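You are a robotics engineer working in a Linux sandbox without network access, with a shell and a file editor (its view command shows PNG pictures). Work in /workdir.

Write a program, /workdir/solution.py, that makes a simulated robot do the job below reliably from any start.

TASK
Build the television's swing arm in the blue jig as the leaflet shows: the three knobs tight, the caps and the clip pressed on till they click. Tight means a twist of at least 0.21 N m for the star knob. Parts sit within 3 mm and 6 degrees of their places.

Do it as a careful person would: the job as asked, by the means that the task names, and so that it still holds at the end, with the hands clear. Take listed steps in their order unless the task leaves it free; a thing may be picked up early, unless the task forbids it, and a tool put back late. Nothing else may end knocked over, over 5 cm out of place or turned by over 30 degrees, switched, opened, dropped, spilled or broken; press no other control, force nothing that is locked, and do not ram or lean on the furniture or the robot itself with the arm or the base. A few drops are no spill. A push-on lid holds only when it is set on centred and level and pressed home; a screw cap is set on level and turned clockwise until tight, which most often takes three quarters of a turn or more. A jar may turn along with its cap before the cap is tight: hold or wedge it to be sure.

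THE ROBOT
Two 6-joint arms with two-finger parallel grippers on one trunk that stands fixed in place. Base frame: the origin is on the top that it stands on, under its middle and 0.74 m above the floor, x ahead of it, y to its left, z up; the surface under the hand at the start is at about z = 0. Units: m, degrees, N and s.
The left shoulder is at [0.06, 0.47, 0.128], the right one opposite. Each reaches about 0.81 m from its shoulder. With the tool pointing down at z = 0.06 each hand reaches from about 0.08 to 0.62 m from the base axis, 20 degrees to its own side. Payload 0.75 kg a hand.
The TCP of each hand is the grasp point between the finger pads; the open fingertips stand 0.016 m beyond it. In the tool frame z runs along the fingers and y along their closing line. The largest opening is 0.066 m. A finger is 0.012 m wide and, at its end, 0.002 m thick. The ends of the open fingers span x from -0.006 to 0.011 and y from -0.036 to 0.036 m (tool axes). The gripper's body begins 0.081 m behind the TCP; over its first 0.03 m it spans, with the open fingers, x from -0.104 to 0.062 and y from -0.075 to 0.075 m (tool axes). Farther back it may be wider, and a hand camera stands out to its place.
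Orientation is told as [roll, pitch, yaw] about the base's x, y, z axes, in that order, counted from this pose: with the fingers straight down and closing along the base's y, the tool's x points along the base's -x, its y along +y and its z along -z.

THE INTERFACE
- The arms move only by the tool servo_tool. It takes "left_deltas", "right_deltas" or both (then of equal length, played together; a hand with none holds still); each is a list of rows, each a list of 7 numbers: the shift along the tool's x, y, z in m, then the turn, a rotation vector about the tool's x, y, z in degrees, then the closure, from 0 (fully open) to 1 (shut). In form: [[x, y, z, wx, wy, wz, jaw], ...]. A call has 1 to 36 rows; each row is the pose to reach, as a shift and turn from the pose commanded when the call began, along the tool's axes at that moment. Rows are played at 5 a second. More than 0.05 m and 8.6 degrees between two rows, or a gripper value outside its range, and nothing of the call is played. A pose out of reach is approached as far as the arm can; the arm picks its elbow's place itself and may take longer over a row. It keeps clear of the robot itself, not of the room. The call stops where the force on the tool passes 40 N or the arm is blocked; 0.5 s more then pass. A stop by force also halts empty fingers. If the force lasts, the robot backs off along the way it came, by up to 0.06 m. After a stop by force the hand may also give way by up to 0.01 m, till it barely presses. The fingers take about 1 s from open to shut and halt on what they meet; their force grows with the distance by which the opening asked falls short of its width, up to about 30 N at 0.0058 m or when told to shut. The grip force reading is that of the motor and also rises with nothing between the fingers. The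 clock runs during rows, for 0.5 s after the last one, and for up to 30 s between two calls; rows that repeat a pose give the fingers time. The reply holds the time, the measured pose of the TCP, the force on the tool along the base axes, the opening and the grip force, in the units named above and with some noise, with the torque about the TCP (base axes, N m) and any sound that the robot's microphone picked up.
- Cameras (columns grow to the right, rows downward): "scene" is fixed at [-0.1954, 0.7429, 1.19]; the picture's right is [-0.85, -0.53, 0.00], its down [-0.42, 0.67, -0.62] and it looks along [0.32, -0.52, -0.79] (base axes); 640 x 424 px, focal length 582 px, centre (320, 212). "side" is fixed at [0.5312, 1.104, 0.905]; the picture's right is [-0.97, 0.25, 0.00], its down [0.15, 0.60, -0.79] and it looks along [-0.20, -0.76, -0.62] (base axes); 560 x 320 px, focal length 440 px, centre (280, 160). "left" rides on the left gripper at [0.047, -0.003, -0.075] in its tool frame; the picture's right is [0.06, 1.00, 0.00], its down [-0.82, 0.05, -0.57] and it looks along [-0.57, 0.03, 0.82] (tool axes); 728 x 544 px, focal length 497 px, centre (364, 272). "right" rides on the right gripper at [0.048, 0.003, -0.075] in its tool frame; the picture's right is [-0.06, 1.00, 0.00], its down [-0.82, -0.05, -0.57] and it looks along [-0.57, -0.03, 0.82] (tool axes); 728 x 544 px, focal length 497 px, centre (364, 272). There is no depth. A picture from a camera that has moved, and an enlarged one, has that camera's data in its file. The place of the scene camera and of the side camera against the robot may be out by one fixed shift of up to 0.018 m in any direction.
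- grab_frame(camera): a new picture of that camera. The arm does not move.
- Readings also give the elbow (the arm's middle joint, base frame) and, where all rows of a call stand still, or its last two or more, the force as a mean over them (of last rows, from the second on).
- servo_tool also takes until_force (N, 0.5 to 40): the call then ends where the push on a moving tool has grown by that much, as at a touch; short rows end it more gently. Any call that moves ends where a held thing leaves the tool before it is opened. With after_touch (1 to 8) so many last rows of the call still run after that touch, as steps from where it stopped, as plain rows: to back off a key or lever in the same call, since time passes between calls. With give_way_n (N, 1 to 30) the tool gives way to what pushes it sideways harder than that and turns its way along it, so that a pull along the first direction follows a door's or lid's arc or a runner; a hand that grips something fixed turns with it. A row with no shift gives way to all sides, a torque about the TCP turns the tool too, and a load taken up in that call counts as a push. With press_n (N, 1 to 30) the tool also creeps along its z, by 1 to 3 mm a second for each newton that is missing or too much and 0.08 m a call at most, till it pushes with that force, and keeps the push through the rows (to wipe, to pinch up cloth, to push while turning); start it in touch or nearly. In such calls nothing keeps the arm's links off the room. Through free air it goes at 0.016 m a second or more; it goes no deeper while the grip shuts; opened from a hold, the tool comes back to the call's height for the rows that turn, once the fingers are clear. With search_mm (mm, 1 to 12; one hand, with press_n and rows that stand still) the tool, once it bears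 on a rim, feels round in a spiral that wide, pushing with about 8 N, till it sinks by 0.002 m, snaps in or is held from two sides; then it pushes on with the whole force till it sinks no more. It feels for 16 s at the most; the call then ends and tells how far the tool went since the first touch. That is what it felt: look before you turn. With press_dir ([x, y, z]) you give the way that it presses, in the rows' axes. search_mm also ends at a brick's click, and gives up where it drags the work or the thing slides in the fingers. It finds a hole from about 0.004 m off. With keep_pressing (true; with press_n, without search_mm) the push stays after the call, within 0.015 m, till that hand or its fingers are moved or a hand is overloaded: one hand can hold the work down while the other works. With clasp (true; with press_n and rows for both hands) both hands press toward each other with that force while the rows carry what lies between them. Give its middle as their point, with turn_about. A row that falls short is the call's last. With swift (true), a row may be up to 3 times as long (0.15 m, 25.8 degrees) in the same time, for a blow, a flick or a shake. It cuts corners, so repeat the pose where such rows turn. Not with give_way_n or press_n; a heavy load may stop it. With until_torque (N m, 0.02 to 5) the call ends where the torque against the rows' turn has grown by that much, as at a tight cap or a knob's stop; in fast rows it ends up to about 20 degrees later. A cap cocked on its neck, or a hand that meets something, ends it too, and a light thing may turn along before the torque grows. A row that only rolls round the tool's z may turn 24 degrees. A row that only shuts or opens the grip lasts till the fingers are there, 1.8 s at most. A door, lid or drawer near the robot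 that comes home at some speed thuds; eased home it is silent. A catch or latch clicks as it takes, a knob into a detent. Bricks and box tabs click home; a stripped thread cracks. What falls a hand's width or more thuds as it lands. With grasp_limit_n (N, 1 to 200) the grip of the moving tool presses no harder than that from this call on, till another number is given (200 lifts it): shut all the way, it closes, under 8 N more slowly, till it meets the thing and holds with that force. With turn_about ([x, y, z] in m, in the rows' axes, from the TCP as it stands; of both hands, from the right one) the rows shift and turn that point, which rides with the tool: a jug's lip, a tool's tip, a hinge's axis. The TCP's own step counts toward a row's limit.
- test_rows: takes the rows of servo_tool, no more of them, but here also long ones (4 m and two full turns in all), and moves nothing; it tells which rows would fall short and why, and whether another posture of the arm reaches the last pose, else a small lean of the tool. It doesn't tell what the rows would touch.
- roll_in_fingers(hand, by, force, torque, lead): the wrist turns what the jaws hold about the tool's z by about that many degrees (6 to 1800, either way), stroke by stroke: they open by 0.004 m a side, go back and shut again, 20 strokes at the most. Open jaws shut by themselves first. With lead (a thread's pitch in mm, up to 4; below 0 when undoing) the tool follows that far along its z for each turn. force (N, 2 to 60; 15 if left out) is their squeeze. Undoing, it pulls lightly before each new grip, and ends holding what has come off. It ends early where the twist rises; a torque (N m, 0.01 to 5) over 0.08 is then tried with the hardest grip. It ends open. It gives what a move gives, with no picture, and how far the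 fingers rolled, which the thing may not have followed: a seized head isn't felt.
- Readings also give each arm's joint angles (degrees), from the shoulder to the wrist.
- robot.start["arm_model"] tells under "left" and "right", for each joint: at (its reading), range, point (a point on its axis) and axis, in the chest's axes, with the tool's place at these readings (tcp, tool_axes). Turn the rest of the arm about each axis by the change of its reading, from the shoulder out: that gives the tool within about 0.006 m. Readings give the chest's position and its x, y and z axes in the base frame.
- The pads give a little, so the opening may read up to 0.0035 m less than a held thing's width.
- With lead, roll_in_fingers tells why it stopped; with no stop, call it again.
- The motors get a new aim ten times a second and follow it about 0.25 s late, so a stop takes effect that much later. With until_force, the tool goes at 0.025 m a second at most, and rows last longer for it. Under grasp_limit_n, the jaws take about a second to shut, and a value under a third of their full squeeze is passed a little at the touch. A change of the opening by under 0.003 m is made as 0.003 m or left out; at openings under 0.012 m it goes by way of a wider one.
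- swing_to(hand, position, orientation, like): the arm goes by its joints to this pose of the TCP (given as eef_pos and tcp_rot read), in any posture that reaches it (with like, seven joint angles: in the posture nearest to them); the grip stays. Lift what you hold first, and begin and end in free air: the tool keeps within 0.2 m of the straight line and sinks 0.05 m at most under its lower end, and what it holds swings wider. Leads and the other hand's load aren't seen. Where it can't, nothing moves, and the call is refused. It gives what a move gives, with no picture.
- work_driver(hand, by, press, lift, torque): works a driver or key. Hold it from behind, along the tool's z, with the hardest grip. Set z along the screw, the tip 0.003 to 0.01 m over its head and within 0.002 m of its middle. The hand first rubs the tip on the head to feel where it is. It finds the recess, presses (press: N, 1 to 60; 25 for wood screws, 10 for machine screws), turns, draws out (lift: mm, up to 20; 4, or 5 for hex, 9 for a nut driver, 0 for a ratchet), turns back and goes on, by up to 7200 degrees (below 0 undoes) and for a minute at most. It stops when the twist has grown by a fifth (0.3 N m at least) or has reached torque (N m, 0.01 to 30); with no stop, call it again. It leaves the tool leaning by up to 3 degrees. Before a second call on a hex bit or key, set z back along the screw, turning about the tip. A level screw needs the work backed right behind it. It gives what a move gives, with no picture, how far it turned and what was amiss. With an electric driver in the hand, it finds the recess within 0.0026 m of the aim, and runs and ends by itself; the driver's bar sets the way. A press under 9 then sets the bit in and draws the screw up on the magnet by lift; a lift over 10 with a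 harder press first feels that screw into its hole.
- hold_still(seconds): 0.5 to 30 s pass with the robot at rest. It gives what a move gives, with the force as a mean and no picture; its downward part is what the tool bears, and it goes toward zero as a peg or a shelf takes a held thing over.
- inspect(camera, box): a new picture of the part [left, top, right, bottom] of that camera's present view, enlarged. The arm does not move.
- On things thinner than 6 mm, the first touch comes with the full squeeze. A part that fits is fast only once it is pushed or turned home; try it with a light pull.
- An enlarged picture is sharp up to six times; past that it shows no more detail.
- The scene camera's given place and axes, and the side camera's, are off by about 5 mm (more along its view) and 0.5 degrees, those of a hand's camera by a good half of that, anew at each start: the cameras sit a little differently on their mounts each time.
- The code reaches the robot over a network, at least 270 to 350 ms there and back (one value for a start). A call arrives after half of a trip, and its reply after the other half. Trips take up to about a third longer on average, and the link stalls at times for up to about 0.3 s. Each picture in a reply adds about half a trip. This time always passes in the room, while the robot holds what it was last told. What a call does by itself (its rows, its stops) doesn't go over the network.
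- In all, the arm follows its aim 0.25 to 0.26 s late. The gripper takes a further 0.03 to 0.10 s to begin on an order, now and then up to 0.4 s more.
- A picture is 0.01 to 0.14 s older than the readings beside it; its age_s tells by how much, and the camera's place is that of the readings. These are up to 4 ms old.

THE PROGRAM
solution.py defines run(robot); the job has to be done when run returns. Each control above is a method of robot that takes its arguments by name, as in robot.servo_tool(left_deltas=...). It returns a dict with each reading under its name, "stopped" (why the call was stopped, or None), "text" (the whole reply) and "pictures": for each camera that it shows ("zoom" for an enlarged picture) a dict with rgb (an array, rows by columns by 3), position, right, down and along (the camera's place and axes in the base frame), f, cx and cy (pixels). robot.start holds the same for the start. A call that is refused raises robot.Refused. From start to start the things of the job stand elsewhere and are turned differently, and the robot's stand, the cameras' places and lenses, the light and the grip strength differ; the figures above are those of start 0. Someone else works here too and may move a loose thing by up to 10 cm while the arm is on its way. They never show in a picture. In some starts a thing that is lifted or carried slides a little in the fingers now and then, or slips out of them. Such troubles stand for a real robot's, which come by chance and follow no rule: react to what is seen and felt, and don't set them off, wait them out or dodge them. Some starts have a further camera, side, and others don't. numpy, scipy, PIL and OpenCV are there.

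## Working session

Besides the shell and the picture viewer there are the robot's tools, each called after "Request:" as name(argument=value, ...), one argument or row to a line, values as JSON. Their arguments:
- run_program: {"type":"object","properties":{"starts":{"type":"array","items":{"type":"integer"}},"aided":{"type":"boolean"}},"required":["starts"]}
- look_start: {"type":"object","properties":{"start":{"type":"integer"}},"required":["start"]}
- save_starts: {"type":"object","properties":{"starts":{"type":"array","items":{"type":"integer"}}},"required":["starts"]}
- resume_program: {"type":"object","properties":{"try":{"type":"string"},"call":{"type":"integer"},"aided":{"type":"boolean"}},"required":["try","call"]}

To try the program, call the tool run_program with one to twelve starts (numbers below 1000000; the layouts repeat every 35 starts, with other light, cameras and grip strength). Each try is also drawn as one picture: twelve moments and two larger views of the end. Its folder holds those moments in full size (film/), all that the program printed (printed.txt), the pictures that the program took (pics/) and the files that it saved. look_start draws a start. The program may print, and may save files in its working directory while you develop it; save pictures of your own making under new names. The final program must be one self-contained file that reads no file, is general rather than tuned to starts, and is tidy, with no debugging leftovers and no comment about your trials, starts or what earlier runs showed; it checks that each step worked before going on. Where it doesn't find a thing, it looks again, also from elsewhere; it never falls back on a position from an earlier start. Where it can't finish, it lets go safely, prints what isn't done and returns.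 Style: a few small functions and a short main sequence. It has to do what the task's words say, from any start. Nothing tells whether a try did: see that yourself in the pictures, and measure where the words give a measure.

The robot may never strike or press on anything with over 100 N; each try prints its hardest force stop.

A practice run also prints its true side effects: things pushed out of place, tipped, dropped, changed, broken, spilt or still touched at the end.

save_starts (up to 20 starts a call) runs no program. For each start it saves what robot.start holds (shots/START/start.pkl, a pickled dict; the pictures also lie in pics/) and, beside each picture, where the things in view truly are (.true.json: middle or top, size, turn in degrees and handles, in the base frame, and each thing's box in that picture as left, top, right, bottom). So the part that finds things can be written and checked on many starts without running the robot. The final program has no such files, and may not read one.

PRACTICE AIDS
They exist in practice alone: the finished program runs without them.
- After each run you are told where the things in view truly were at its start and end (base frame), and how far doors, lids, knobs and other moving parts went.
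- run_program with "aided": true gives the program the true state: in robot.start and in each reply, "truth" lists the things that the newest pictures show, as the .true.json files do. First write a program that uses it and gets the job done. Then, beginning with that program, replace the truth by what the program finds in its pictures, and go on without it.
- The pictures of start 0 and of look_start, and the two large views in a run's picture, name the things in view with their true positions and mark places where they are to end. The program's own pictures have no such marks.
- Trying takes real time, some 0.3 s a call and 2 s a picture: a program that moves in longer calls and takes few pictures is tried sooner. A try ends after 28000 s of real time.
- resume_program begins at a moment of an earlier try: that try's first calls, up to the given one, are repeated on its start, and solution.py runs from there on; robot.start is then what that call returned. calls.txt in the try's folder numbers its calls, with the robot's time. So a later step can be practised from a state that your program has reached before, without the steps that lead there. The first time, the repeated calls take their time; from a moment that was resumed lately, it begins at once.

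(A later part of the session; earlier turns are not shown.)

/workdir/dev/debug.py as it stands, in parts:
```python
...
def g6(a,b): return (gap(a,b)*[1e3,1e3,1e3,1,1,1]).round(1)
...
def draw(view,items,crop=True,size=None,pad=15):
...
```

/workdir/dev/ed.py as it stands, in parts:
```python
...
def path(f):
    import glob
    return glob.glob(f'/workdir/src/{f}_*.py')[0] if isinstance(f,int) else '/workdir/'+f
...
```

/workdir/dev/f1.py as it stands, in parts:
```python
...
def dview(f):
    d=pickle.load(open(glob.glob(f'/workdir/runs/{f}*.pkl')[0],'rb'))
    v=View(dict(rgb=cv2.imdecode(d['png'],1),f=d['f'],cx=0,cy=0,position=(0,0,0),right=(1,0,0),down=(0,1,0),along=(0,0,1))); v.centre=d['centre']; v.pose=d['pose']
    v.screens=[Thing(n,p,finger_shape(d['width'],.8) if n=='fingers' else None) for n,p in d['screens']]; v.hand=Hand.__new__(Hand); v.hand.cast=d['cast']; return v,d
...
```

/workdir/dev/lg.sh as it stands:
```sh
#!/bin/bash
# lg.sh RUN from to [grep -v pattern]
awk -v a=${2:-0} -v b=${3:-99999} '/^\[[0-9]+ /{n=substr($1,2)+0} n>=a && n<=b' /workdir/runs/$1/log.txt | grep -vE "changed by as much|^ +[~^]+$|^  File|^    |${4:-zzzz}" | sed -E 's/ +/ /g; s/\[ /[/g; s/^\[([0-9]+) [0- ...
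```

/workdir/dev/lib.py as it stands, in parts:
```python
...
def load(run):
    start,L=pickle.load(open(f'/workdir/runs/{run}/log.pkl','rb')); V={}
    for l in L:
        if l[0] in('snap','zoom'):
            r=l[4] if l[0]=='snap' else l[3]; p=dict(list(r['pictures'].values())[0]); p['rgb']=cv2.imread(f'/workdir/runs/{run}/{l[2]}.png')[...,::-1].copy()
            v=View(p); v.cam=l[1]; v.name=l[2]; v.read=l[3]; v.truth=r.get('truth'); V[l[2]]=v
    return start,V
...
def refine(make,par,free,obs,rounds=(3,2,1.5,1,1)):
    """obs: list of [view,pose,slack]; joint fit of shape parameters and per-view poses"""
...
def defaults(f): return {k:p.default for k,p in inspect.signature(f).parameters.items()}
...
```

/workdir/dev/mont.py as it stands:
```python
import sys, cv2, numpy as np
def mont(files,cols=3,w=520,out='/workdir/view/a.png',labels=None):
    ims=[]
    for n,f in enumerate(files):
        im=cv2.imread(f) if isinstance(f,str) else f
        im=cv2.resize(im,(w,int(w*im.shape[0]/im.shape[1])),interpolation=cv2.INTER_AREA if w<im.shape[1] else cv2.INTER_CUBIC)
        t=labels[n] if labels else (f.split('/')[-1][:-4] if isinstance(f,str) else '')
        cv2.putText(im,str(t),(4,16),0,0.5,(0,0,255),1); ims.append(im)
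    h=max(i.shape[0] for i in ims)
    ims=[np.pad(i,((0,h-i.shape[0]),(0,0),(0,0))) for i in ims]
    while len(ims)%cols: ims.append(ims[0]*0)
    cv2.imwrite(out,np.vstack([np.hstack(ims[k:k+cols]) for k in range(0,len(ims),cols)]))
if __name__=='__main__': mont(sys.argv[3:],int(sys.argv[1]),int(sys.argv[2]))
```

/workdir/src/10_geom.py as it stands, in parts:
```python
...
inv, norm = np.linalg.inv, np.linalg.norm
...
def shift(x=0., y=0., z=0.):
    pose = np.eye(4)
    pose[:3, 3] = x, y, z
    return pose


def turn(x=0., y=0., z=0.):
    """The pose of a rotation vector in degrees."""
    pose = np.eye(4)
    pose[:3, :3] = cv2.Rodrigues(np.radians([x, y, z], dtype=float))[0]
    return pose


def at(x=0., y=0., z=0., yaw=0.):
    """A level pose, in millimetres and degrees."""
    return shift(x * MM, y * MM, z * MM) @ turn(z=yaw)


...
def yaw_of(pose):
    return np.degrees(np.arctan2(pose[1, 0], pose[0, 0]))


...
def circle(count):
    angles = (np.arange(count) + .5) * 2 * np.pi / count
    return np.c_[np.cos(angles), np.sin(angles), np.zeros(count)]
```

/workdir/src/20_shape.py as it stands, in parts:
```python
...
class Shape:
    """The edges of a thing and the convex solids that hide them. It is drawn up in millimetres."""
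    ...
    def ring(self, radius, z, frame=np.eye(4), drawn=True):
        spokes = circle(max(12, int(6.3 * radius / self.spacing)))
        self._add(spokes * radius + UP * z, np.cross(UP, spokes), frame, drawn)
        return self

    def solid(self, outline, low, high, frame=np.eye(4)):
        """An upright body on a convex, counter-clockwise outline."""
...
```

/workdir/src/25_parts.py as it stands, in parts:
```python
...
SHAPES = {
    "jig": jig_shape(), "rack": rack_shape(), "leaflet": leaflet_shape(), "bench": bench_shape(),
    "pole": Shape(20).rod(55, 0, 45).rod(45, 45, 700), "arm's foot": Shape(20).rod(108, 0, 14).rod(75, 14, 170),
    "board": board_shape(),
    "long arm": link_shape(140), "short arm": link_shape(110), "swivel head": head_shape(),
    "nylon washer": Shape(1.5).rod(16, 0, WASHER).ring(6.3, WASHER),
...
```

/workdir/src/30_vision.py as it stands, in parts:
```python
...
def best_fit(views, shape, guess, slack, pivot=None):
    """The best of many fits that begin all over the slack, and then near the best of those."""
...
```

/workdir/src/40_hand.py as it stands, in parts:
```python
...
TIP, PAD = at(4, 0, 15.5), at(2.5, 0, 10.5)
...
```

```bash
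cd /workdir; dev/lg.sh 017_start8 171 237 "stage|again|TRUE" | cut -c1-150 | head -24; cat dev/rep.sh; sed -n '180,181p;209,210p' runs/017_start8/replies.txt | sed -E 's/(left|right)_(ft_force|moment|elbow|joint angles): \[[^]]*\] \| //g; s/chest[^|]*\|//g' | cut -c1-520
```

```text
171 SAVED 1 built
171 step bush right -1.01 [0.442 -0.136 -0. ] 0.1761 [0.18 0. 0. ] 0.0 [74.077 33.042 81.059 2.242 67.943 -6.172]
175 a_take 0.7824 [-0.5 -0.4 0.4 0. -0.3 -2.2]
180 width 0.0251 [-1. -0.7 -8.3 -0.1 -0.1 -0.1]
181 TROUBLE the bush has got lost
187 bush [(array([0.443, -0.135, 0.011]), 0.84)]
187 step bush right -1.01 [0.443 -0.135 -0.001] 0.1545 [0.18 0. 0. ] 0.0 [74.077 33.042 81.059 2.242 67.943 -6.172]
189 a_take 0.7412 [-0.6 -0.9 0.7 0.2 -0.3 -3.1]
192 width 0.0165 [0.7 -0.1 -0.9 -0.1 0.2 -0.2]
195 a_held 0.8102 [0.2 0.1 -0.4 -0.1 -0.4 0. ]
198 laid [1.5 2. -0.6 0.1 -0.1 -0.1]
200 step bush left -0.0 final [0.18 0. 0. ] 0.0 [0.338 0.206 0.037] 0.0 [-43.326 12.417 106.674 -1.191 60.304 2.723]
204 a_take 0.7373 [1.3 2.9 -0.3 -0.3 0.3 -0. ]
209 width 0.0251 [-0.1 0.4 -4.7 0.1 -0.1 0.3]
210 TROUBLE the bush has got lost
216 bush [(array([0.181, 0.004, 0.011]), 0.77)]
216 step bush left -0.01 final [0.181 0.004 0. ] 0.2024 [0.338 0.206 0.037] 0.0 [-43.326 12.417 106.674 -1.191 60.304 2.723]
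218 a_take 0.7467 [-0.4 0.5 -0.7 -0.2 0. 3.1]
222 width 0.0165 [-0.5 0.6 -2.4 -0.1 -0.2 0.1]
225 a_held 0.6189 [-0. -0.1 -1. 0.1 -0.6 0. ]
225 b_work 0.6126 [-1.4 0.6 1. 0. 0. -1.1]
230 down [0.4 -0.3 20.6 0.1 0.3 0.1] [-1.4 2.3 -3.6]
231 pressed [339.467 203.974 55.836] [2. -2.7 15.8] [0.65, -0.54, 11.6]
232 eased [338.871 204.887 56.139] [-2.2 0.9 1.1]
#!/bin/bash
# rep.sh RUN side from to
awk -v a=$3 -v b=$4 '$1>=a && $1<=b' /workdir/runs/$1/replies.txt | python3 -c "
import sys,re
s='$2'; o='left' if s=='right' else 'right'
for l in sys.stdin:
    p=[x.strip() for x in l.split('|')]
    p=[x.replace(s+'_','') for x in p if x and not x.startswith((o,'chest')) and 'elbow' not in x and 'joints allow' not in x]
    print(re.sub(r\"'press_dir': \[[^]]*\]\",'',' | '.join(p))[:${5:-420}])
"
180 servo_tool {'right_deltas': 1} clock: 395.4 | left_eef_pos: [0.297, 0.4436, 0.2641] | left_tcp_rot: [-1.7, -0.9, -2.4] | left_mean force: [10.17, -1.67, 4.62] | left_width: 0.0397 | left_grasp_force: 0.1 | right_eef_pos: [0.4441, -0.141, 0.0167] | right_tcp_rot: [1.6, 2.1, 29.7] | right_mean force: [1.61, 0.94, 1.67] | right_width: 0.0251 | right_grasp_force: 22.8 | right joints allow a turn about the tool's z of: [160.0, -180.0] |  chest axes: [[1.0, 0.0, 0.0], [0.0, 1.0, 0.0], [0.0, 0.0, 1.0]]
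181 servo_tool {'right_deltas': 1} clock: 396.6 | left_eef_pos: [0.297, 0.4436, 0.2641] | left_tcp_rot: [-1.7, -0.9, -2.4] | left_mean force: [9.75, -1.77, 4.97] | left_width: 0.0397 | left_grasp_force: 0.1 | right_eef_pos: [0.4409, -0.1355, 0.0166] | right_tcp_rot: [2.0, 1.9, 30.1] | right_mean force: [3.73, 6.38, 3.3] | right_width: 0.0402 | right_grasp_force: 0.0 | right joints allow a turn about the tool's z of: [160.0, -180.0] |  chest axes: [[1.0, 0.0, 0.0001], [0.0, 1.0, 0.0], [-0.0001, 0.0, 1.0]]
209 servo_tool {'left_deltas': 1} clock: 465.1 | left_eef_pos: [0.1804, -0.0015, 0.0211] | left_tcp_rot: [-1.2, -0.9, -81.2] | left_mean force: [3.93, -13.25, -0.19] | left_width: 0.0251 | left_grasp_force: 23.2 | right_eef_pos: [0.2974, -0.447, 0.2623] | right_tcp_rot: [3.3, 1.9, 0.3] | right_mean force: [9.99, 1.29, 3.49] | right_width: 0.0254 | right_grasp_force: 0.0 | left joints allow a turn about the tool's z of: [160.0, -180.0] |  chest axes: [[1.0, 0.0, 0.0], [0.0, 1.0, 0.0], [0.0, 0.0, 1.0]]
210 servo_tool {'left_deltas': 1} clock: 466.4 | left_eef_pos: [0.1797, -0.0006, 0.0195] | left_tcp_rot: [-1.3, -0.9, -81.2] | left_mean force: [4.22, -14.37, -0.86] | left_width: 0.041 | left_grasp_force: 0.1 | right_eef_pos: [0.2974, -0.447, 0.2623] | right_tcp_rot: [3.3, 1.9, 0.3] | right_mean force: [10.04, 1.43, 3.43] | right_width: 0.0254 | right_grasp_force: 0.1 | left joints allow a turn about the tool's z of: [160.0, -180.0] |  chest axes: [[1.0, 0.0, 0.0], [0.0, 1.0, 0.0], [0.0, 0.0, 1.0]]
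```

```bash
cd /workdir; for r in 12 3 0 8 7; do echo == $r; dev/lg.sh 017_start$r | awk '/ step /{p=($0~/ knob/ && $0~/final/)} p' | grep -E "step|width|down|DOWN|STOPPED|TROUBLE|ERR|stroke|twist|SOUND" | sed -E 's/^[0-9]+ down (\[[^ ]+ [^ ]+ [^ ]+).*/d\1]/; s/(step.*final).*/\1/; s/STOPPED +it sank.*/sank/; s/^[0-9]+ STOPPED.*torque.*/TQ/; s/^[0-9]+ TRUE.*tilt/tilt/; s/^[0-9]+ DOWN [a-z]+/DOWN/;  s/^[0-9]+ twist ([^ ]+).*/t\1/; s/^[0-9]+ stroke/s/; s/^[0-9]+ width ([^ ]+).*/w\1/' | cut -c1-70 | tr '\n' ' ' | sed 's/step knob/\n/g' | head -3; echo; done
```

```text
== 12
232 
 right -0.02 final w0.0297 d[-0.6 -0.7 5.5] DOWN 2 [-0.4 0.4 5.2 4.6 -0.7 2.1] s 0.07 [0. -2.6 4.4] 0.0294 s 0.03 [-0.3 -3.6 3.3] 0.0294 s -0.02 [-0.1 -3.2 2.9] 0.0294 s 0.02 [-0.1 -3.2 1.9] 0.0297 s 0.03 [-0.2 -3. 1.9] 0.0297 s 0.04 [-0.2 -3.5 2.4] 0.0307 s 0.05 [-0.1 -3.8 2.8] 0.0314 s 0.0 [-0.2 -3. 2.4] 0.0294 s 0.04 [-0.1 -3.4 2.5] 0.0294 TQ t0.2 t0.2 t0.21 t0.16 t0.29 s 0.29 [-0.6 1.1 1.9] 0.0294 TQ t0.42 tilt 0 [0.065, 0.082] ERR [-0.6 -1.1 -1.5] 614 
 right -0.01 final w0.03 d[-0.5 -0.5 8.8] DOWN 2 [-0.4 -0.9 9.3 2.9 -3.5 2.5] s 0.06 [-0.8 -2.5 7.2] 0.0297 s 0.03 [-0.9 0.5 -0.5] 0.0281 TQ t0.14 t0.14 t0.1 t0.2 t0.23 s 0.23 [-1. -1.3 -1.4] 0.0294 TQ t0.2 t0.4 tilt 2 [0.1, 0.118] ERR [-0.7 -2.3 5.5] 706 TROUBLE no nylon washer is in sight 
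== 3
132 
 right -0.01 final w0.0316 d[-0.4 -0. 8.7] DOWN 2 [-0.4 0.7 9.7 3.5 -1.2 -0.5] 148 TROUBLE the right hand does not reach 149 STOPPED  the force on the tool passed its limit at 40 N (the readi 149 TROUBLE the right arm is held up 153 TROUBLE the knob has got lost 161 
 right -0.01 final w0.0316 d[-0.2 0. 8.6] DOWN 2 [0. 0.9 9.5 3.8 -1.3 -0.2] s 0.04 [0.2 -0. 10.6] 0.0316 s 0.05 [0.1 -0.7 6.9] 0.0291 s 0.05 [0. -0.6 11.1] 0.0291 s 0.04 [-0.2 -0.5 10.2] 0.0291 s 0.04 [-0.3 -1.6 7. ] 0.0295 s 0.05 [-0.2 -1. 3.1] 0.0291 s 0.07 [-0.2 -1. 2.5] 0.0291 TQ t0.4 tilt 0 [0.067, 0.084] ERR [-0.9 -2.4 0.5] 313 

== 0
191 
 left -0.01 final w0.0299 d[-0.9 0.7 17.4] 207 sank d[-0.4 0.3 8.9] DOWN 3 [-1.6 1.1 11. 0.3 1.9 6. ] s 0.08 [0.5 0.2 7.4] 0.0292 s 0.07 [1.4 -0.1 -0.2] 0.0286 s 0.01 [2.1 -0.2 -2.2] 0.0291 s 0.07 [1.1 0.2 -2.2] 0.0287 s 0.07 [3.6 -0.9 -2.5] 0.0292 230 TROUBLE the knob has got lost 303 
 left -0.01 final w0.0298 d[-0.3 0.4 22.5] d[0.6 -1.1 23.] d[-0.8 -0.2 23.3] DOWN 0 [-2.2 0.3 25.7 -3. -0.8 3.4] d[1.2 -1.3 24.6] d[1.5 -1.4 25.3] d[3.6 -3.2 26.] DOWN 0 [3. -2.8 26.2 -3.2 -3.3 2.3] d[-1.1 0. 24.6] d[0.6 -0.3 24.6] d[-2.4 1.2 24.9] DOWN 0 [-3.1 1.5 25.3 -3.7 -2.1 0.2] 353 TROUBLE the knob does not go on 357 TROUBLE the knob has got lost 363 

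== 8
314 
 left -0.0 final w0.0316 d[-0. 0.2 10.4] DOWN 2 [-0.4 1.1 12. -1.2 -2.4 -0.4] s 0.0 [-0.8 1. 7.8] 0.0316 s 0.02 [-1.4 1.3 1.9] 0.0286 s 0.11 [-0.3 1. -0.7] 0.0281 TQ t0.14 t0.22 t0.19 t0.25 t0.38 tilt 0 [0.071, 0.088] ERR [-0. -0.9 4.5] 484 
 left -0.01 final w0.03 d[-0.1 -0.6 17.] 501 sank d[0.7 -3.6 7.1] DOWN 3 [1.2 -4. 8.1 -3.9 -0.9 5.1] d[0.1 0.9 16.3] 510 sank d[0.5 -2. 5.6] DOWN 3 [0.9 -1.7 7.5 3.5 -0.9 2.3] s 0.04 [-0. -0. 7.3] 0.0294 s 0.06 [0.6 1.4 6.1] 0.0305 s 0.12 [0.3 1.3 5.8] 0.0319 s 0.06 [-0.3 2.1 5.3] 0.0297 s 0.03 [-0.6 2.2 4.9] 0.0297 s 0.04 [-0.5 2. 5.9] 0.0308 s 0.05 [0.2 1.3 6.7] 0.0321 TQ t0.3 t0.54 tilt 0 [0.096, 0.113] ERR [-1.1 -1.1 1.5] 600 TROUBLE no nylon washer is in sight 650 TROUBLE no nylon washer is in sight 700 TROUBLE no nylon washer is in sight 700 TROUBLE no hand can bring the nylon washer to its place 700 TROUBLE no hand can bring the nylon washer to its place 
== 7
184 
 left -0.01 final w0.0315 d[-0.3 0.2 9.7] DOWN 2 [-0.5 0.4 9.7 -0.1 2.1 -0.3] s 0.09 [1.8 -0.2 6.6] 0.0315 s 0.03 [0.8 0.4 -0.7] 0.0279 s -0.03 [0.7 0.9 -1.6] 0.0297 s 0.0 [-1.1 1.8 -3.4] 0.0276 s 0.02 [0.5 1. -3.5] 0.0294 TQ t0.09 t0.17 t0.26 t0.27 t0.24 s 0.24 [2.6 -3.3 -3.9] 0.0279 TQ t0.09 t0.14 t0.14 t0.4 tilt 0 [0.069, 0.086] ERR [0.2 -0.4 2.5] 336 
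 left -0.01 final w0.0303 d[-0.6 0.3 9.] DOWN 2 [-0.6 0.1 9.8 -4.7 -0.4 -3. ] s 0.02 [0.6 0.9 9.2] 0.03 s 0.03 [0.2 0.7 5.6] 0.0294 s 0.04 [0.2 0.3 5. ] 0.0297 s 0.01 [0.2 0.7 5.3] 0.0297 s 0.02 [-0.1 0.4 4.4] 0.0297 s 0.02 [0.2 0.5 4.3] 0.03 s 0.07 [-0.2 0.4 4.3] 0.03 TQ t0.34 tilt 0 [0.096, 0.113] ERR [-0. -0.5 1.5] 480 
```

```bash
cd /workdir; dev/lg.sh 017_start3 132 165 "stage|again" | cut -c1-170; dev/rep.sh 017_start3 right 147 153 330
```

```text
132 TRUE steel washer [0.338, 0.004, 0.065] 143.0 tilt 0 [0.063, 0.067] ERR [-0.9 -3.4 1. ]
132 SAVED 4 built
132 step knob right -0.01 final [0.214 -0.24 0.001] 0.2266 [0.339 0.007 0.066] 0.0 [59.053 44.578 48.166 0.791 88.451 -17.107]
135 a_take 0.6726 [-0.3 -1.6 0.8 -1.3 -0.2 0.1]
138 width 0.0316 [-0.6 0.1 -0.5 -0.2 0.1 0.1]
142 a_held 0.5579 [0. 0.1 0.2 -0.1 -5.6 0.4]
142 TRUE star knob [0.305, 0.016, 0.11] 76.0 tilt 2 [0.101, 0.119] 
142 b_work 0.639 [-0.1 -1.3 -0.3 0.2 0. -0.7]
147 down [-0.4 -0. 8.7 -0.4 0.5 -0.1] [13. 22.6 7.8]
148 a_held 0.5595 [-0.4 -0.1 -0.5 0.6 -4.1 0.5]
148 TRUE star knob [0.338, 0.005, 0.083] 75.0 tilt 0 [0.074, 0.091] 
148 DOWN knob 2 [-0.4 0.7 9.7 3.5 -1.2 -0.5]
148 TROUBLE the right hand does not reach
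149 STOPPED  the force on the tool passed its limit at 40 N (the readings are from after the stop)
149 TROUBLE the right arm is held up
153 TROUBLE the knob has got lost
161 knob [(array([0.181, 0.016, 0.008]), 0.85)]
161 step knob right -0.01 final [0.181 0.016 -0. ] 0.1715 [0.339 0.007 0.066] 0.0 [59.053 44.578 48.166 0.791 88.451 -17.107]
147 servo_tool {'deltas': 5, 'until_force': 10} clock: 332.7 | eef_pos: [0.3399, 0.0022, 0.0943] | tcp_rot: [1.6, 7.1, 76.1] | ft_force: [13.0, 22.6, 7.8] | moment: [-0.23, 0.14, 0.02] | width: 0.0316 | grasp_force: 33.5 | joint angles: [59.5, 53.1, 0.0, 30.7, -0.5, 103.4, -16.6] | stops so far: 1, the hardest at 40 N | stopped 
148 grab_frame {'camera': 'right'} taken
149 servo_tool {'deltas': 16} clock: 335.6 | eef_pos: [0.3395, 0.0013, 0.0985] | tcp_rot: [1.1, 6.2, 76.1] | ft_force: [-3.4, -5.5, 0.0] | moment: [-0.2, 0.2, 0.0] | width: 0.0316 | grasp_force: 32.9 | joint angles: [59.6, 51.2, 0.0, 33.6, -0.7, 101.5, -16.6] | stops so far: 2, the hardest at 40 N | stopped in row 3 (right hand)
150 servo_tool {'deltas': 17} clock: 340.4 | eef_pos: [0.1824, 0.0066, 0.0437] | tcp_rot: [0.5, 5.4, 76.0] | ft_force: [0.1, 3.2, 4.9] | moment: [-0.24, 0.0, 0.04] | width: 0.0316 | grasp_force: 33.5 | joint angles: [75.4, 36.2, 0.0, 71.7, 0.5, 77.5, -0.7] | stops so far: 2, the hardest at 40 N
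151 servo_tool {'deltas': 13, 'until_force': 10} clock: 343.3 | eef_pos: [0.1831, 0.0092, 0.0197] | tcp_rot: [0.5, 4.8, 75.9] | ft_force: [-1.1, -3.2, 1.3] | moment: [0.31, -0.07, 0.0] | width: 0.0316 | grasp_force: 33.5 | joint angles: [75.4, 38.1, 0.0, 73.1, 0.5, 73.7, -0.7] | stops so far: 2, the hardest at 40 N | stopped in 
152 servo_tool {'deltas': 1} clock: 344.5 | eef_pos: [0.1831, 0.0091, 0.0197] | tcp_rot: [0.5, 4.8, 75.9] | ft_force: [2.6, 9.7, 0.2] | mean force: [1.37, 5.04, 0.43] | moment: [-0.06, -0.02, -0.02] | width: 0.0384 | grasp_force: 0.2 | joint angles: [75.4, 38.1, 0.0, 73.1, 0.5, 73.7, -0.7] | stops so far: 2, the hardest at 40 N
153 servo_tool {'deltas': 5} clock: 346.4 | eef_pos: [0.1829, 0.0083, 0.0591] | tcp_rot: [0.4, 5.0, 76.0] | ft_force: [0.2, -0.3, -6.7] | moment: [0.28, 0.01, -0.01] | width: 0.0384 | grasp_force: 0.0 | joint angles: [75.4, 35.4, 0.0, 70.1, 0.4, 79.6, -0.7] | stops so far: 2, the hardest at 40 N
```

```bash
cd /workdir; for r in 017_start12 017_start8 017_start7; do echo == $r; dev/lg.sh $r | awk '/ step /{s=$3} / width /{f=1} /a_held/&&f{f=0; printf "%s %s %s", $1, s, substr($0,index($0,"a_held")+7); getline; if($0~/TRUE/){sub(/.*tilt/," tilt"); sub(/ \[.*/,""); print} else print " +"}' | paste - - ; done; cat dev/lib.py dev/f1.py
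```

```text
== 017_start12
65 nylon 0.8016 [0.5 0. -0.4 0.2 -0.1 -0. ] tilt 0	146 nylon 0.7983 [0.6 0. -1. 0.2 1.6 0. ] tilt 2
168 bush 0.7248 [0.2 0. -0.2 -0. -0.5 -0. ] tilt 1	188 long 0.7685 [0.9 -0.1 -1.7 0.1 -1.1 0.1] tilt 1
210 steel 0.7747 [0.6 0.1 -0.6 0.1 -0.7 -0. ] tilt 1	243 knob 0.5558 [-0.8 0.1 2.1 -0.7 -2.2 -1.6] tilt 3
312 nylon 0.7619 [0.4 0. -0.1 0.4 -0.1 -0. ] tilt 1	419 nylon 0.7763 [0.8 0. -0.3 0.2 0.3 0. ] tilt 1
453 bush 0.75 [0.5 0. -0.2 -0. -0.3 -0. ] tilt 0	475 short 0.6339 [-0.4 -0.5 2.1 -0.4 2. -0.5] tilt 3
494 short 0.6889 [-0.8 0.1 0.6 0.4 -1.8 0.1] tilt 1	600 steel 0.8619 [0.2 0. -0.1 -0.6 -1.2 -0. ] tilt 1
625 knob 0.6295 [-1.1 -0. 0.4 -0.7 -4.9 -0.8] tilt 2	
== 017_start8
63 nylon 0.6581 [-0.2 0. -0. 0.2 0.3 0. ] tilt 1	146 nylon 0.6716 [-0.1 -0.1 -0.2 0. 0.5 0. ] tilt 0
163 nylon 0.7277 [-0.2 0. -0.2 0.1 0.4 -0. ] tilt 1	195 bush 0.8102 [0.2 0.1 -0.4 -0.1 -0.4 0. ] tilt 2
225 bush 0.6189 [-0. -0.1 -1. 0.1 -0.6 0. ] tilt 1	246 long 0.7932 [-0.1 -0. -1.5 -0. -1.2 0. ] tilt 1
276 steel 0.8545 [0.6 0. -0. -0. 0.1 0. ] tilt 0	291 steel 0.7074 [0.5 -0. -0.9 0.1 -0.2 0.1] tilt 1
309 knob 0.6643 [-0.1 -0.1 -0.2 -0.5 -4.4 -0.6] tilt 2	327 knob 0.6144 [-0.8 -0.1 0.4 -0.1 -4.5 -0.2] tilt 2
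367 nylon 0.9011 [-0.2 0. 0.4 -0. 0.1 0. ] tilt 0	403 bush 0.8487 [0.3 0.1 -0.1 -0. -0.3 0.1] tilt 1
424 short 0.6469 [0.7 -1. 2. 0.2 -1.5 -0.5] tilt 0	445 steel 0.9126 [-0. 0. -0.3 0.1 -0.1 -0.2] tilt 1
479 knob 0.6358 [-0.9 0.2 -0.1 0.8 0.5 3.2] tilt 3	495 knob 0.6104 [-1. -0.2 0.3 -0.3 -5.2 -0.5] tilt 1
== 017_start7
63 nylon 0.6708 [-0.6 0.1 0.6 0.1 -0.1 0. ] tilt 0	81 nylon 0.6515 [0. 0.1 0.3 0. -0.1 -0.1] tilt 0
101 bush 0.7912 [0.1 0. -0.7 -0. -0.4 0.1] tilt 2	118 long 0.8004 [-0.4 -0.2 2. 0.1 -1.2 -0.1] tilt 1
141 steel 0.716 [-0.4 -0. 0.4 -0.2 0. 0. ] tilt 0	158 steel 0.7611 [-0.4 -0.1 0.1 0.2 -1.3 -0. ] tilt 1
178 knob 0.6615 [-0.9 -0.3 0.5 0.1 -5.7 0. ] tilt 2	196 knob 0.5739 [0.4 -0.1 -0.3 0.8 1.1 0.5] tilt 1
251 nylon 0.7624 [-0.2 0. 0.5 -0. -0.5 0. ] tilt 0	269 bush 0.8447 [-0.1 0.1 -0.4 -0.1 -1.1 0.1] tilt 1
288 short 0.6248 [-0.4 -0.9 1.7 0.1 -1.3 -0.5] tilt 0	311 steel 0.8655 [0.4 0. -0.1 0.1 -0.7 -0.1] tilt 0
331 knob 0.6784 [-0.5 0. -0. 0. -5.3 0.4] tilt 2	348 knob 0.5566 [-1.2 0.1 0.6 -0. -5.5 0.4] tilt 1
399 nylon 0.7435 [-0.2 -0. 0.6 -0.1 -0.2 0. ] tilt 1	422 bush 0.7454 [0.1 0. 0.5 -0. -0.5 -0. ] tilt 1
448 swivel 0.5811 [-0.4 0.1 0. 0. -0.5 0.6] tilt 1	469 steel 0.8729 [0.9 0. 0.6 -0.2 1.3 -0. ] tilt 0
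489 knob 0.6305 [-0.5 0.2 1. 0. -4.7 0.4] tilt 1	541 plate 0.6663 [-0.8 -0. -0.5 -0.1 0.9 0. ] tilt 1
import glob, pickle, json, sys, os, time
sys.path.insert(0,'/workdir/dev')
for f in sorted(glob.glob('/workdir/src/*.py')): exec(compile(open(f).read(),f,'exec'))
from mont import mont
LOG=SHOW=TRUE=lambda *a,**k:None
np.set_printoptions(suppress=True,linewidth=200,precision=4)
def load(run):
    start,L=pickle.load(open(f'/workdir/runs/{run}/log.pkl','rb')); V={}
    for l in L:
        if l[0] in('snap','zoom'):
            r=l[4] if l[0]=='snap' else l[3]; p=dict(list(r['pictures'].values())[0]); p['rgb']=cv2.imread(f'/workdir/runs/{run}/{l[2]}.png')[...,::-1].copy()
            v=View(p); v.cam=l[1]; v.name=l[2]; v.read=l[3]; v.truth=r.get('truth'); V[l[2]]=v
    return start,V
def draw(view,items,crop=True,size=None,pad=15):
    pts=[view.trace(view.lines(s,T),T)[0] for s,T in items]; allp=np.concatenate(pts); H,W=view.rgb.shape[:2]
    x0,y0,w,h=0,0,W,H
    if crop and len(allp):
        c=(allp.min(0)+allp.max(0))/2; e=(allp.max(0)-allp.min(0))+2*pad; w=max(e[0],e[1]*4/3); h=w*3/4; x0,y0=c[0]-w/2,c[1]-h/2
    k=(size or 728)/w
    im=cv2.warpAffine(np.ascontiguousarray(view.rgb[...,::-1]),np.array([[k,0,-x0*k],[0,k,-y0*k]]),(int(w*k+.5),int(h*k+.5)),flags=cv2.INTER_CUBIC)
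    im=(255*(im/255.)**.7).astype(np.uint8)
    for p,col in zip(pts,[(0,255,0),(255,0,255),(255,255,0),(0,255,255)]*9):
        for u,v in p: cv2.circle(im,(int((u-x0)*k*16),int((v-y0)*k*16)),10,col,-1,cv2.LINE_AA,4)
    return im
def refine(make,par,free,obs,rounds=(3,2,1.5,1,1)):
    """obs: list of [view,pose,slack]; joint fit of shape parameters and per-view poses"""
    from scipy.spatial import cKDTree
    par=dict(par); p0=dict(par); prior=[o[1].copy() for o in obs]; n=len(free)
    for sp in rounds:
        cache={}
        N=n+6*len(obs); A=np.eye(N); b=np.zeros(N); A[:n,:n]/=4; b[:n]=-np.array([par[k]-p0[k] for k in free])/4; sc=[]
        for i,(v,T,sl) in enumerate(obs):
            kw=getattr(v,'kw',{})
            if str(kw) not in cache: cache[str(kw)]=make(**{**par,**kw}),[make(**{**par,**kw,k:par[k]+.05}) for k in free]
            S,Sd=cache[str(kw)]; ln=v.lines(S,T)
            if len(ln[0])<8: sc.append(0); continue
            J,off,w=edge_terms(v,ln,T,sp); scale=np.array(sl)*([MM]*3+[np.pi/180]*3); Jp=np.zeros((len(off),n)); sc.append(w.mean())
            for j,D in enumerate(Sd):
                P,t=D.outline(carry(inv(T),v.pose[:3,3])); _,idx=cKDTree(np.c_[P,t*.01]).query(np.c_[ln[0],ln[1]*.01])
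                d=P[idx]-ln[0]; tm=unit(t[idx]+ln[1]); d-=tm*(d*tm).sum(1,keepdims=True); d[norm(d,axis=1)>.4*MM]=0
                Jp[:,j]=(J[:,:3]*d).sum(1)/.05
            Jf=np.c_[Jp,J*scale]; ix=np.r_[:n,n+6*i:n+6*i+6]
            A[np.ix_(ix,ix)]+=Jf.T*w@Jf; b[ix]+=Jf.T*w@off
            b[ix[n:]]-=gap(np.eye(4),inv(prior[i])@T)/MM**np.array([1,1,1,0,0,0])/sl
        x=np.linalg.solve(A,b)
        for j,k in enumerate(free): par[k]+=x[j]
        for i,o in enumerate(obs):
            s=x[n+6*i:n+6*i+6]*o[2]; o[1]=o[1]@shift(*s[:3]*MM)@turn(*s[3:])
    print({k:round(float(par[k]),2) for k in free},np.round(sc[:12],2))
    return par

import inspect
def defaults(f): return {k:p.default for k,p in inspect.signature(f).parameters.items()}
DOWN_=turn(y=180)
def tool_of(r,side):
    T=shift(*r[side+'_eef_pos']); T[:3,:3]=Rotation.from_euler('xyz',r[side+'_tcp_rot'],degrees=True).as_matrix(); return T@DOWN_
def g6(a,b): return gap(a,b)*[1e3,1e3,1e3,1,1,1]
def load_survey(run):
    out,truth=pickle.load(open(f'/workdir/runs/{run}/survey.pkl','rb')); hands=[]; views={}
    for side,o in out.items():
        h=Hand.__new__(Hand); h.side=side; h.shoulder=o.get('shoulder',np.array([.06,.47 if side=='left' else -.47,.128])); h.flaws=np.zeros(12); h.drift=np.eye(4); h.eye=h.mount=o['mount']; h.part=None; h.width=OPEN
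        vs=[]
        for png,j in o['views']:
            v=View(dict(rgb=cv2.imdecode(png,1),f=o.get('f',497),cx=364,cy=272,position=(0,0,0),right=(1,0,0),down=(0,1,0),along=(0,0,1)))
            v.joints=j; v.fingers=finger_shape(OPEN,.8); v.hand=h; vs.append(h.placed(v))
        h.joints=j; hands.append(h); views[h]=vs
    return hands,views,truth
def calibrated(run):
    hands,V,truth=load_survey(run); views=sum(V.values(),[])
    for h in hands: find_eye(h,V[h]); [h.placed(v) for v in V[h]]
    return hands,views,find_jig(hands,views),truth
def mosaic(views,frame=np.eye(4),xr=(-.15,.85),yr=(-1,1),res=.003):
    G=np.mgrid[xr[1]:xr[0]:-res,yr[1]:yr[0]:-res,0:1].transpose(1,2,3,0)[:,:,0]; G=carry(frame,G); im=np.zeros(G.shape,np.uint8); best=np.full(G.shape[:2],9.)
    for v in views:
        d=norm(G-v.pose[:3,3],axis=2); ok=d<best; ok[ok]=v.shows(G[ok]); c,r=v.project(G[ok]).round().astype(int).T; im[ok]=v.rgb[r,c,::-1]; best[ok]=d[ok]
    return im
RUNS=['011_start%d'%k for k in(0,3,5,8,11,12,21,22)]+['010_start16','010_start26']
def offline_cell(run):
    f=f'/tmp/cell_{run}.pkl'
    if not os.path.exists(f):
        hands,views,jig,truth=calibrated(run); pickle.dump(([h.__dict__ for h in hands],[(t.name,t.pose) for t in find_things(views,find_furniture(hands,views,jig))]),open(f,'wb'))
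    hs,ts=pickle.load(open(f,'rb')); c=Cell.__new__(Cell); c.hands=[Hand.__new__(Hand) for _ in hs]
    for h,d in zip(c.hands,hs): h.__dict__=d; h.home=shift(.3, h.shoulder[1] * .95, HIGH) @ DOWN
    c.things=[Thing(*t) for t in ts]; c.built=c.things[:1]; return c
from lib import *
def dview(f):
    d=pickle.load(open(glob.glob(f'/workdir/runs/{f}*.pkl')[0],'rb'))
    v=View(dict(rgb=cv2.imdecode(d['png'],1),f=d['f'],cx=0,cy=0,position=(0,0,0),right=(1,0,0),down=(0,1,0),along=(0,0,1))); v.centre=d['centre']; v.pose=d['pose']
    v.screens=[Thing(n,p,finger_shape(d['width'],.8) if n=='fingers' else None) for n,p in d['screens']]; v.hand=Hand.__new__(Hand); v.hand.cast=d['cast']; return v,d
if __name__=='__main__':
  ims=[]
  for f in sys.argv[1:]:
    v,d=dview(f); n,P=d['items'][0]; t=time.time()
    Q,s=best_fit([v],SHAPES[n],P,np.array([2,.4,2,1,5,2]),d['tool']@PAD); print(f,s,g6(P,Q),time.time()-t); ims.append(draw(v,[(SHAPES[n],Q)],True,500))
  mont(ims)
```

```bash
cd /workdir/dev; cat > k1.py <<'EOF'
from f1 import *
ims=[]
for f in ['017_start7/dbg/178a','017_start8/dbg/309a','017_start3/dbg/135a']:
    v,d=dview(f); n,P=d['items'][0]; v.rgb=(255*(v.rgb/255.)**.6).astype(np.uint8); ims.append(draw(v,[(SHAPES[n],P)],True,520))
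mont(ims,3)
EOF
python3 k1.py; grep -n "def mont" -A6 mont.py | head -12; ls ../runs/008_start7/*.png | xargs -n1 basename | tr '\n' ' '
```

```text
2:def mont(files,cols=3,w=520,out='/workdir/view/a.png',labels=None):
3-    ims=[]
4-    for n,f in enumerate(files):
5-        im=cv2.imread(f) if isinstance(f,str) else f
6-        im=cv2.resize(im,(w,int(w*im.shape[0]/im.shape[1])),interpolation=cv2.INTER_AREA if w<im.shape[1] else cv2.INTER_CUBIC)
7-        t=labels[n] if labels else (f.split('/')[-1][:-4] if isinstance(f,str) else '')
8-        cv2.putText(im,str(t),(4,16),0,0.5,(0,0,255),1); ims.append(im)
film.png h_clip_1.png h_cr1_0.png h_cr1_1.png h_cr1_2.png h_cr2_0.png h_cr2_1.png h_cr2_2.png h_flanged_bush_0.png h_flanged_bush_2.png h_long_arm_0.png h_long_arm_1.png h_long_arm_2.png h_nylon_washer_0.png h_nylon_washer_1.png h_nylon_washer_2.png h_post_0.png h_post_1.png h_post_2.png h_rack_0.png h_rack_1.png h_rack_2.png h_short_arm_0.png h_short_arm_1.png h_short_arm_2.png h_star_knob_0.png h_star_knob_1.png h_star_knob_2.png h_steel_washer_0.png h_steel_washer_1.png h_steel_washer_2.png h_swivel_head_0.png h_swivel_head_1.png h_swivel_head_2.png h_television_plate_0.png h_television_plate_1.png h_television_plate_2.png leaf.png leaf0.png leaf1.png leaf2.png leafb.png z_cap_scene.png z_cap_side.png z_clip_scene.png z_clip_side.png z_cr1_scene.png z_cr1_side.png z_cr2_scene.png z_cr2_side.png z_flanged_bush_scene.png z_flanged_bush_side.png z_long_arm_scene.png z_long_arm_side.png z_nylon_washer_scene.png z_nylon_washer_side.png z_post_scene.png z_post_side.png z_rack_scene.png z_rack_side.png z_short_arm_scene.png z_short_arm_side.png z_star_knob_scene.png z_star_knob_side.png z_steel_washer_scene.png z_steel_washer_side.png z_swivel_head_scene.png z_swivel_head_side.png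 z_television_plate_scene.png z_television_plate_side.png 
```

View /workdir/view/a.png

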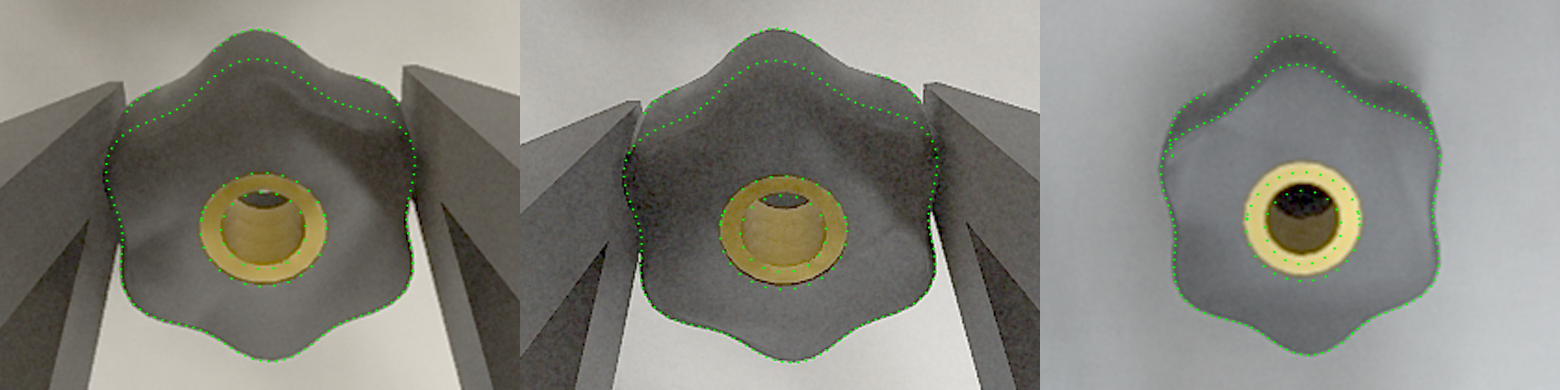

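```bash
cd /workdir/dev; cat > k1.py <<'EOF'
from f1 import *
def make(z0=6,z1=17,zt=17.3,ro=6.2,ri=4.2,r=15.5,a=1.2,r0=15.5):
    shape = Shape(1.5).solid(circle(12) * 15.7, z0, z1).ring(ro,zt).ring(ri, zt)
    angles = np.linspace(0, 2 * np.pi, 61)
    for z,rr in ((z0,r), (z1,r)):
        radii = rr + a * np.cos(6 * angles)
        shape.path(np.c_[radii * np.cos(angles), radii * np.sin(angles), z + 0 * angles])
    return shape
obs=[]
for f in sorted(glob.glob('/workdir/runs/017_start[3780]/dbg/*_take.pkl')):
    if pickle.load(open(f,'rb'))['items'][0][0]=='knob':
        v,d=dview(f[14:-4]); P=d['items'][0][1]@at(z=-2); P=shift(*P[:3,3])@turn(z=yaw_of(P)); obs.append([v,P,np.array([3,3,3,.3,.3,5])])
print(len(obs))
p=refine(make,defaults(make),['z0','z1','ro','ri','a'],obs); print([round(o[1][2,3]*1e3,1) for o in obs])
S=make(**p)
for f in ['017_start7/dbg/178a','017_start8/dbg/309a','017_start7/dbg/348a','017_start7/dbg/196a','017_start12/dbg/243a','017_start8/dbg/479a']:
    v,d=dview(f); P=d['items'][0][1]@at(z=-2); P=shift(*P[:3,3])@turn(z=yaw_of(P)); Q,s=best_fit([v],S,P,np.array([2,.4,2,1,5,2]),d['tool']@PAD); print(round(s,2),g6(inv(d['tool'])@P,inv(d['tool'])@Q).round(1))
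EOF
python3 k1.py
```

```text
18
{'z0': 5.98, 'z1': 17.43, 'ro': 6.34, 'ri': 4.21, 'a': 1.21} [0.77 0.82 0.82 0.83 0.85 0.8  0.81 0.85 0.86 0.78 0.84 0.77]
[np.float64(-2.0), np.float64(-0.8), np.float64(-1.2), np.float64(-0.7), np.float64(-1.5), np.float64(-1.0), np.float64(-2.1), np.float64(-1.0), np.float64(-1.5), np.float64(-1.6), np.float64(-0.7), np.float64(-2.8), np.float64(-0.8), np.float64(-2.0), np.float64(-1.0), np.float64(-0.5), np.float64(-0.8), np.float64(-0.8)]
0.71 [ 1.  -0.   0.1  0.3 -0.3 -0.3]
0.72 [ 0.8  0.   0.2 -0.3 -0.2 -0.3]
0.67 [ 1.  -0.   0.   0.4 -1.1  0. ]
0.72 [-0.2  0.1  0.6  1.2  0.7 -0.1]
0.58 [ 1.3 -0.3 -0.5  0.9  4.1  0.4]
0.77 [-0.7  0.   1.3  0.9 -1.7 -0.1]
```

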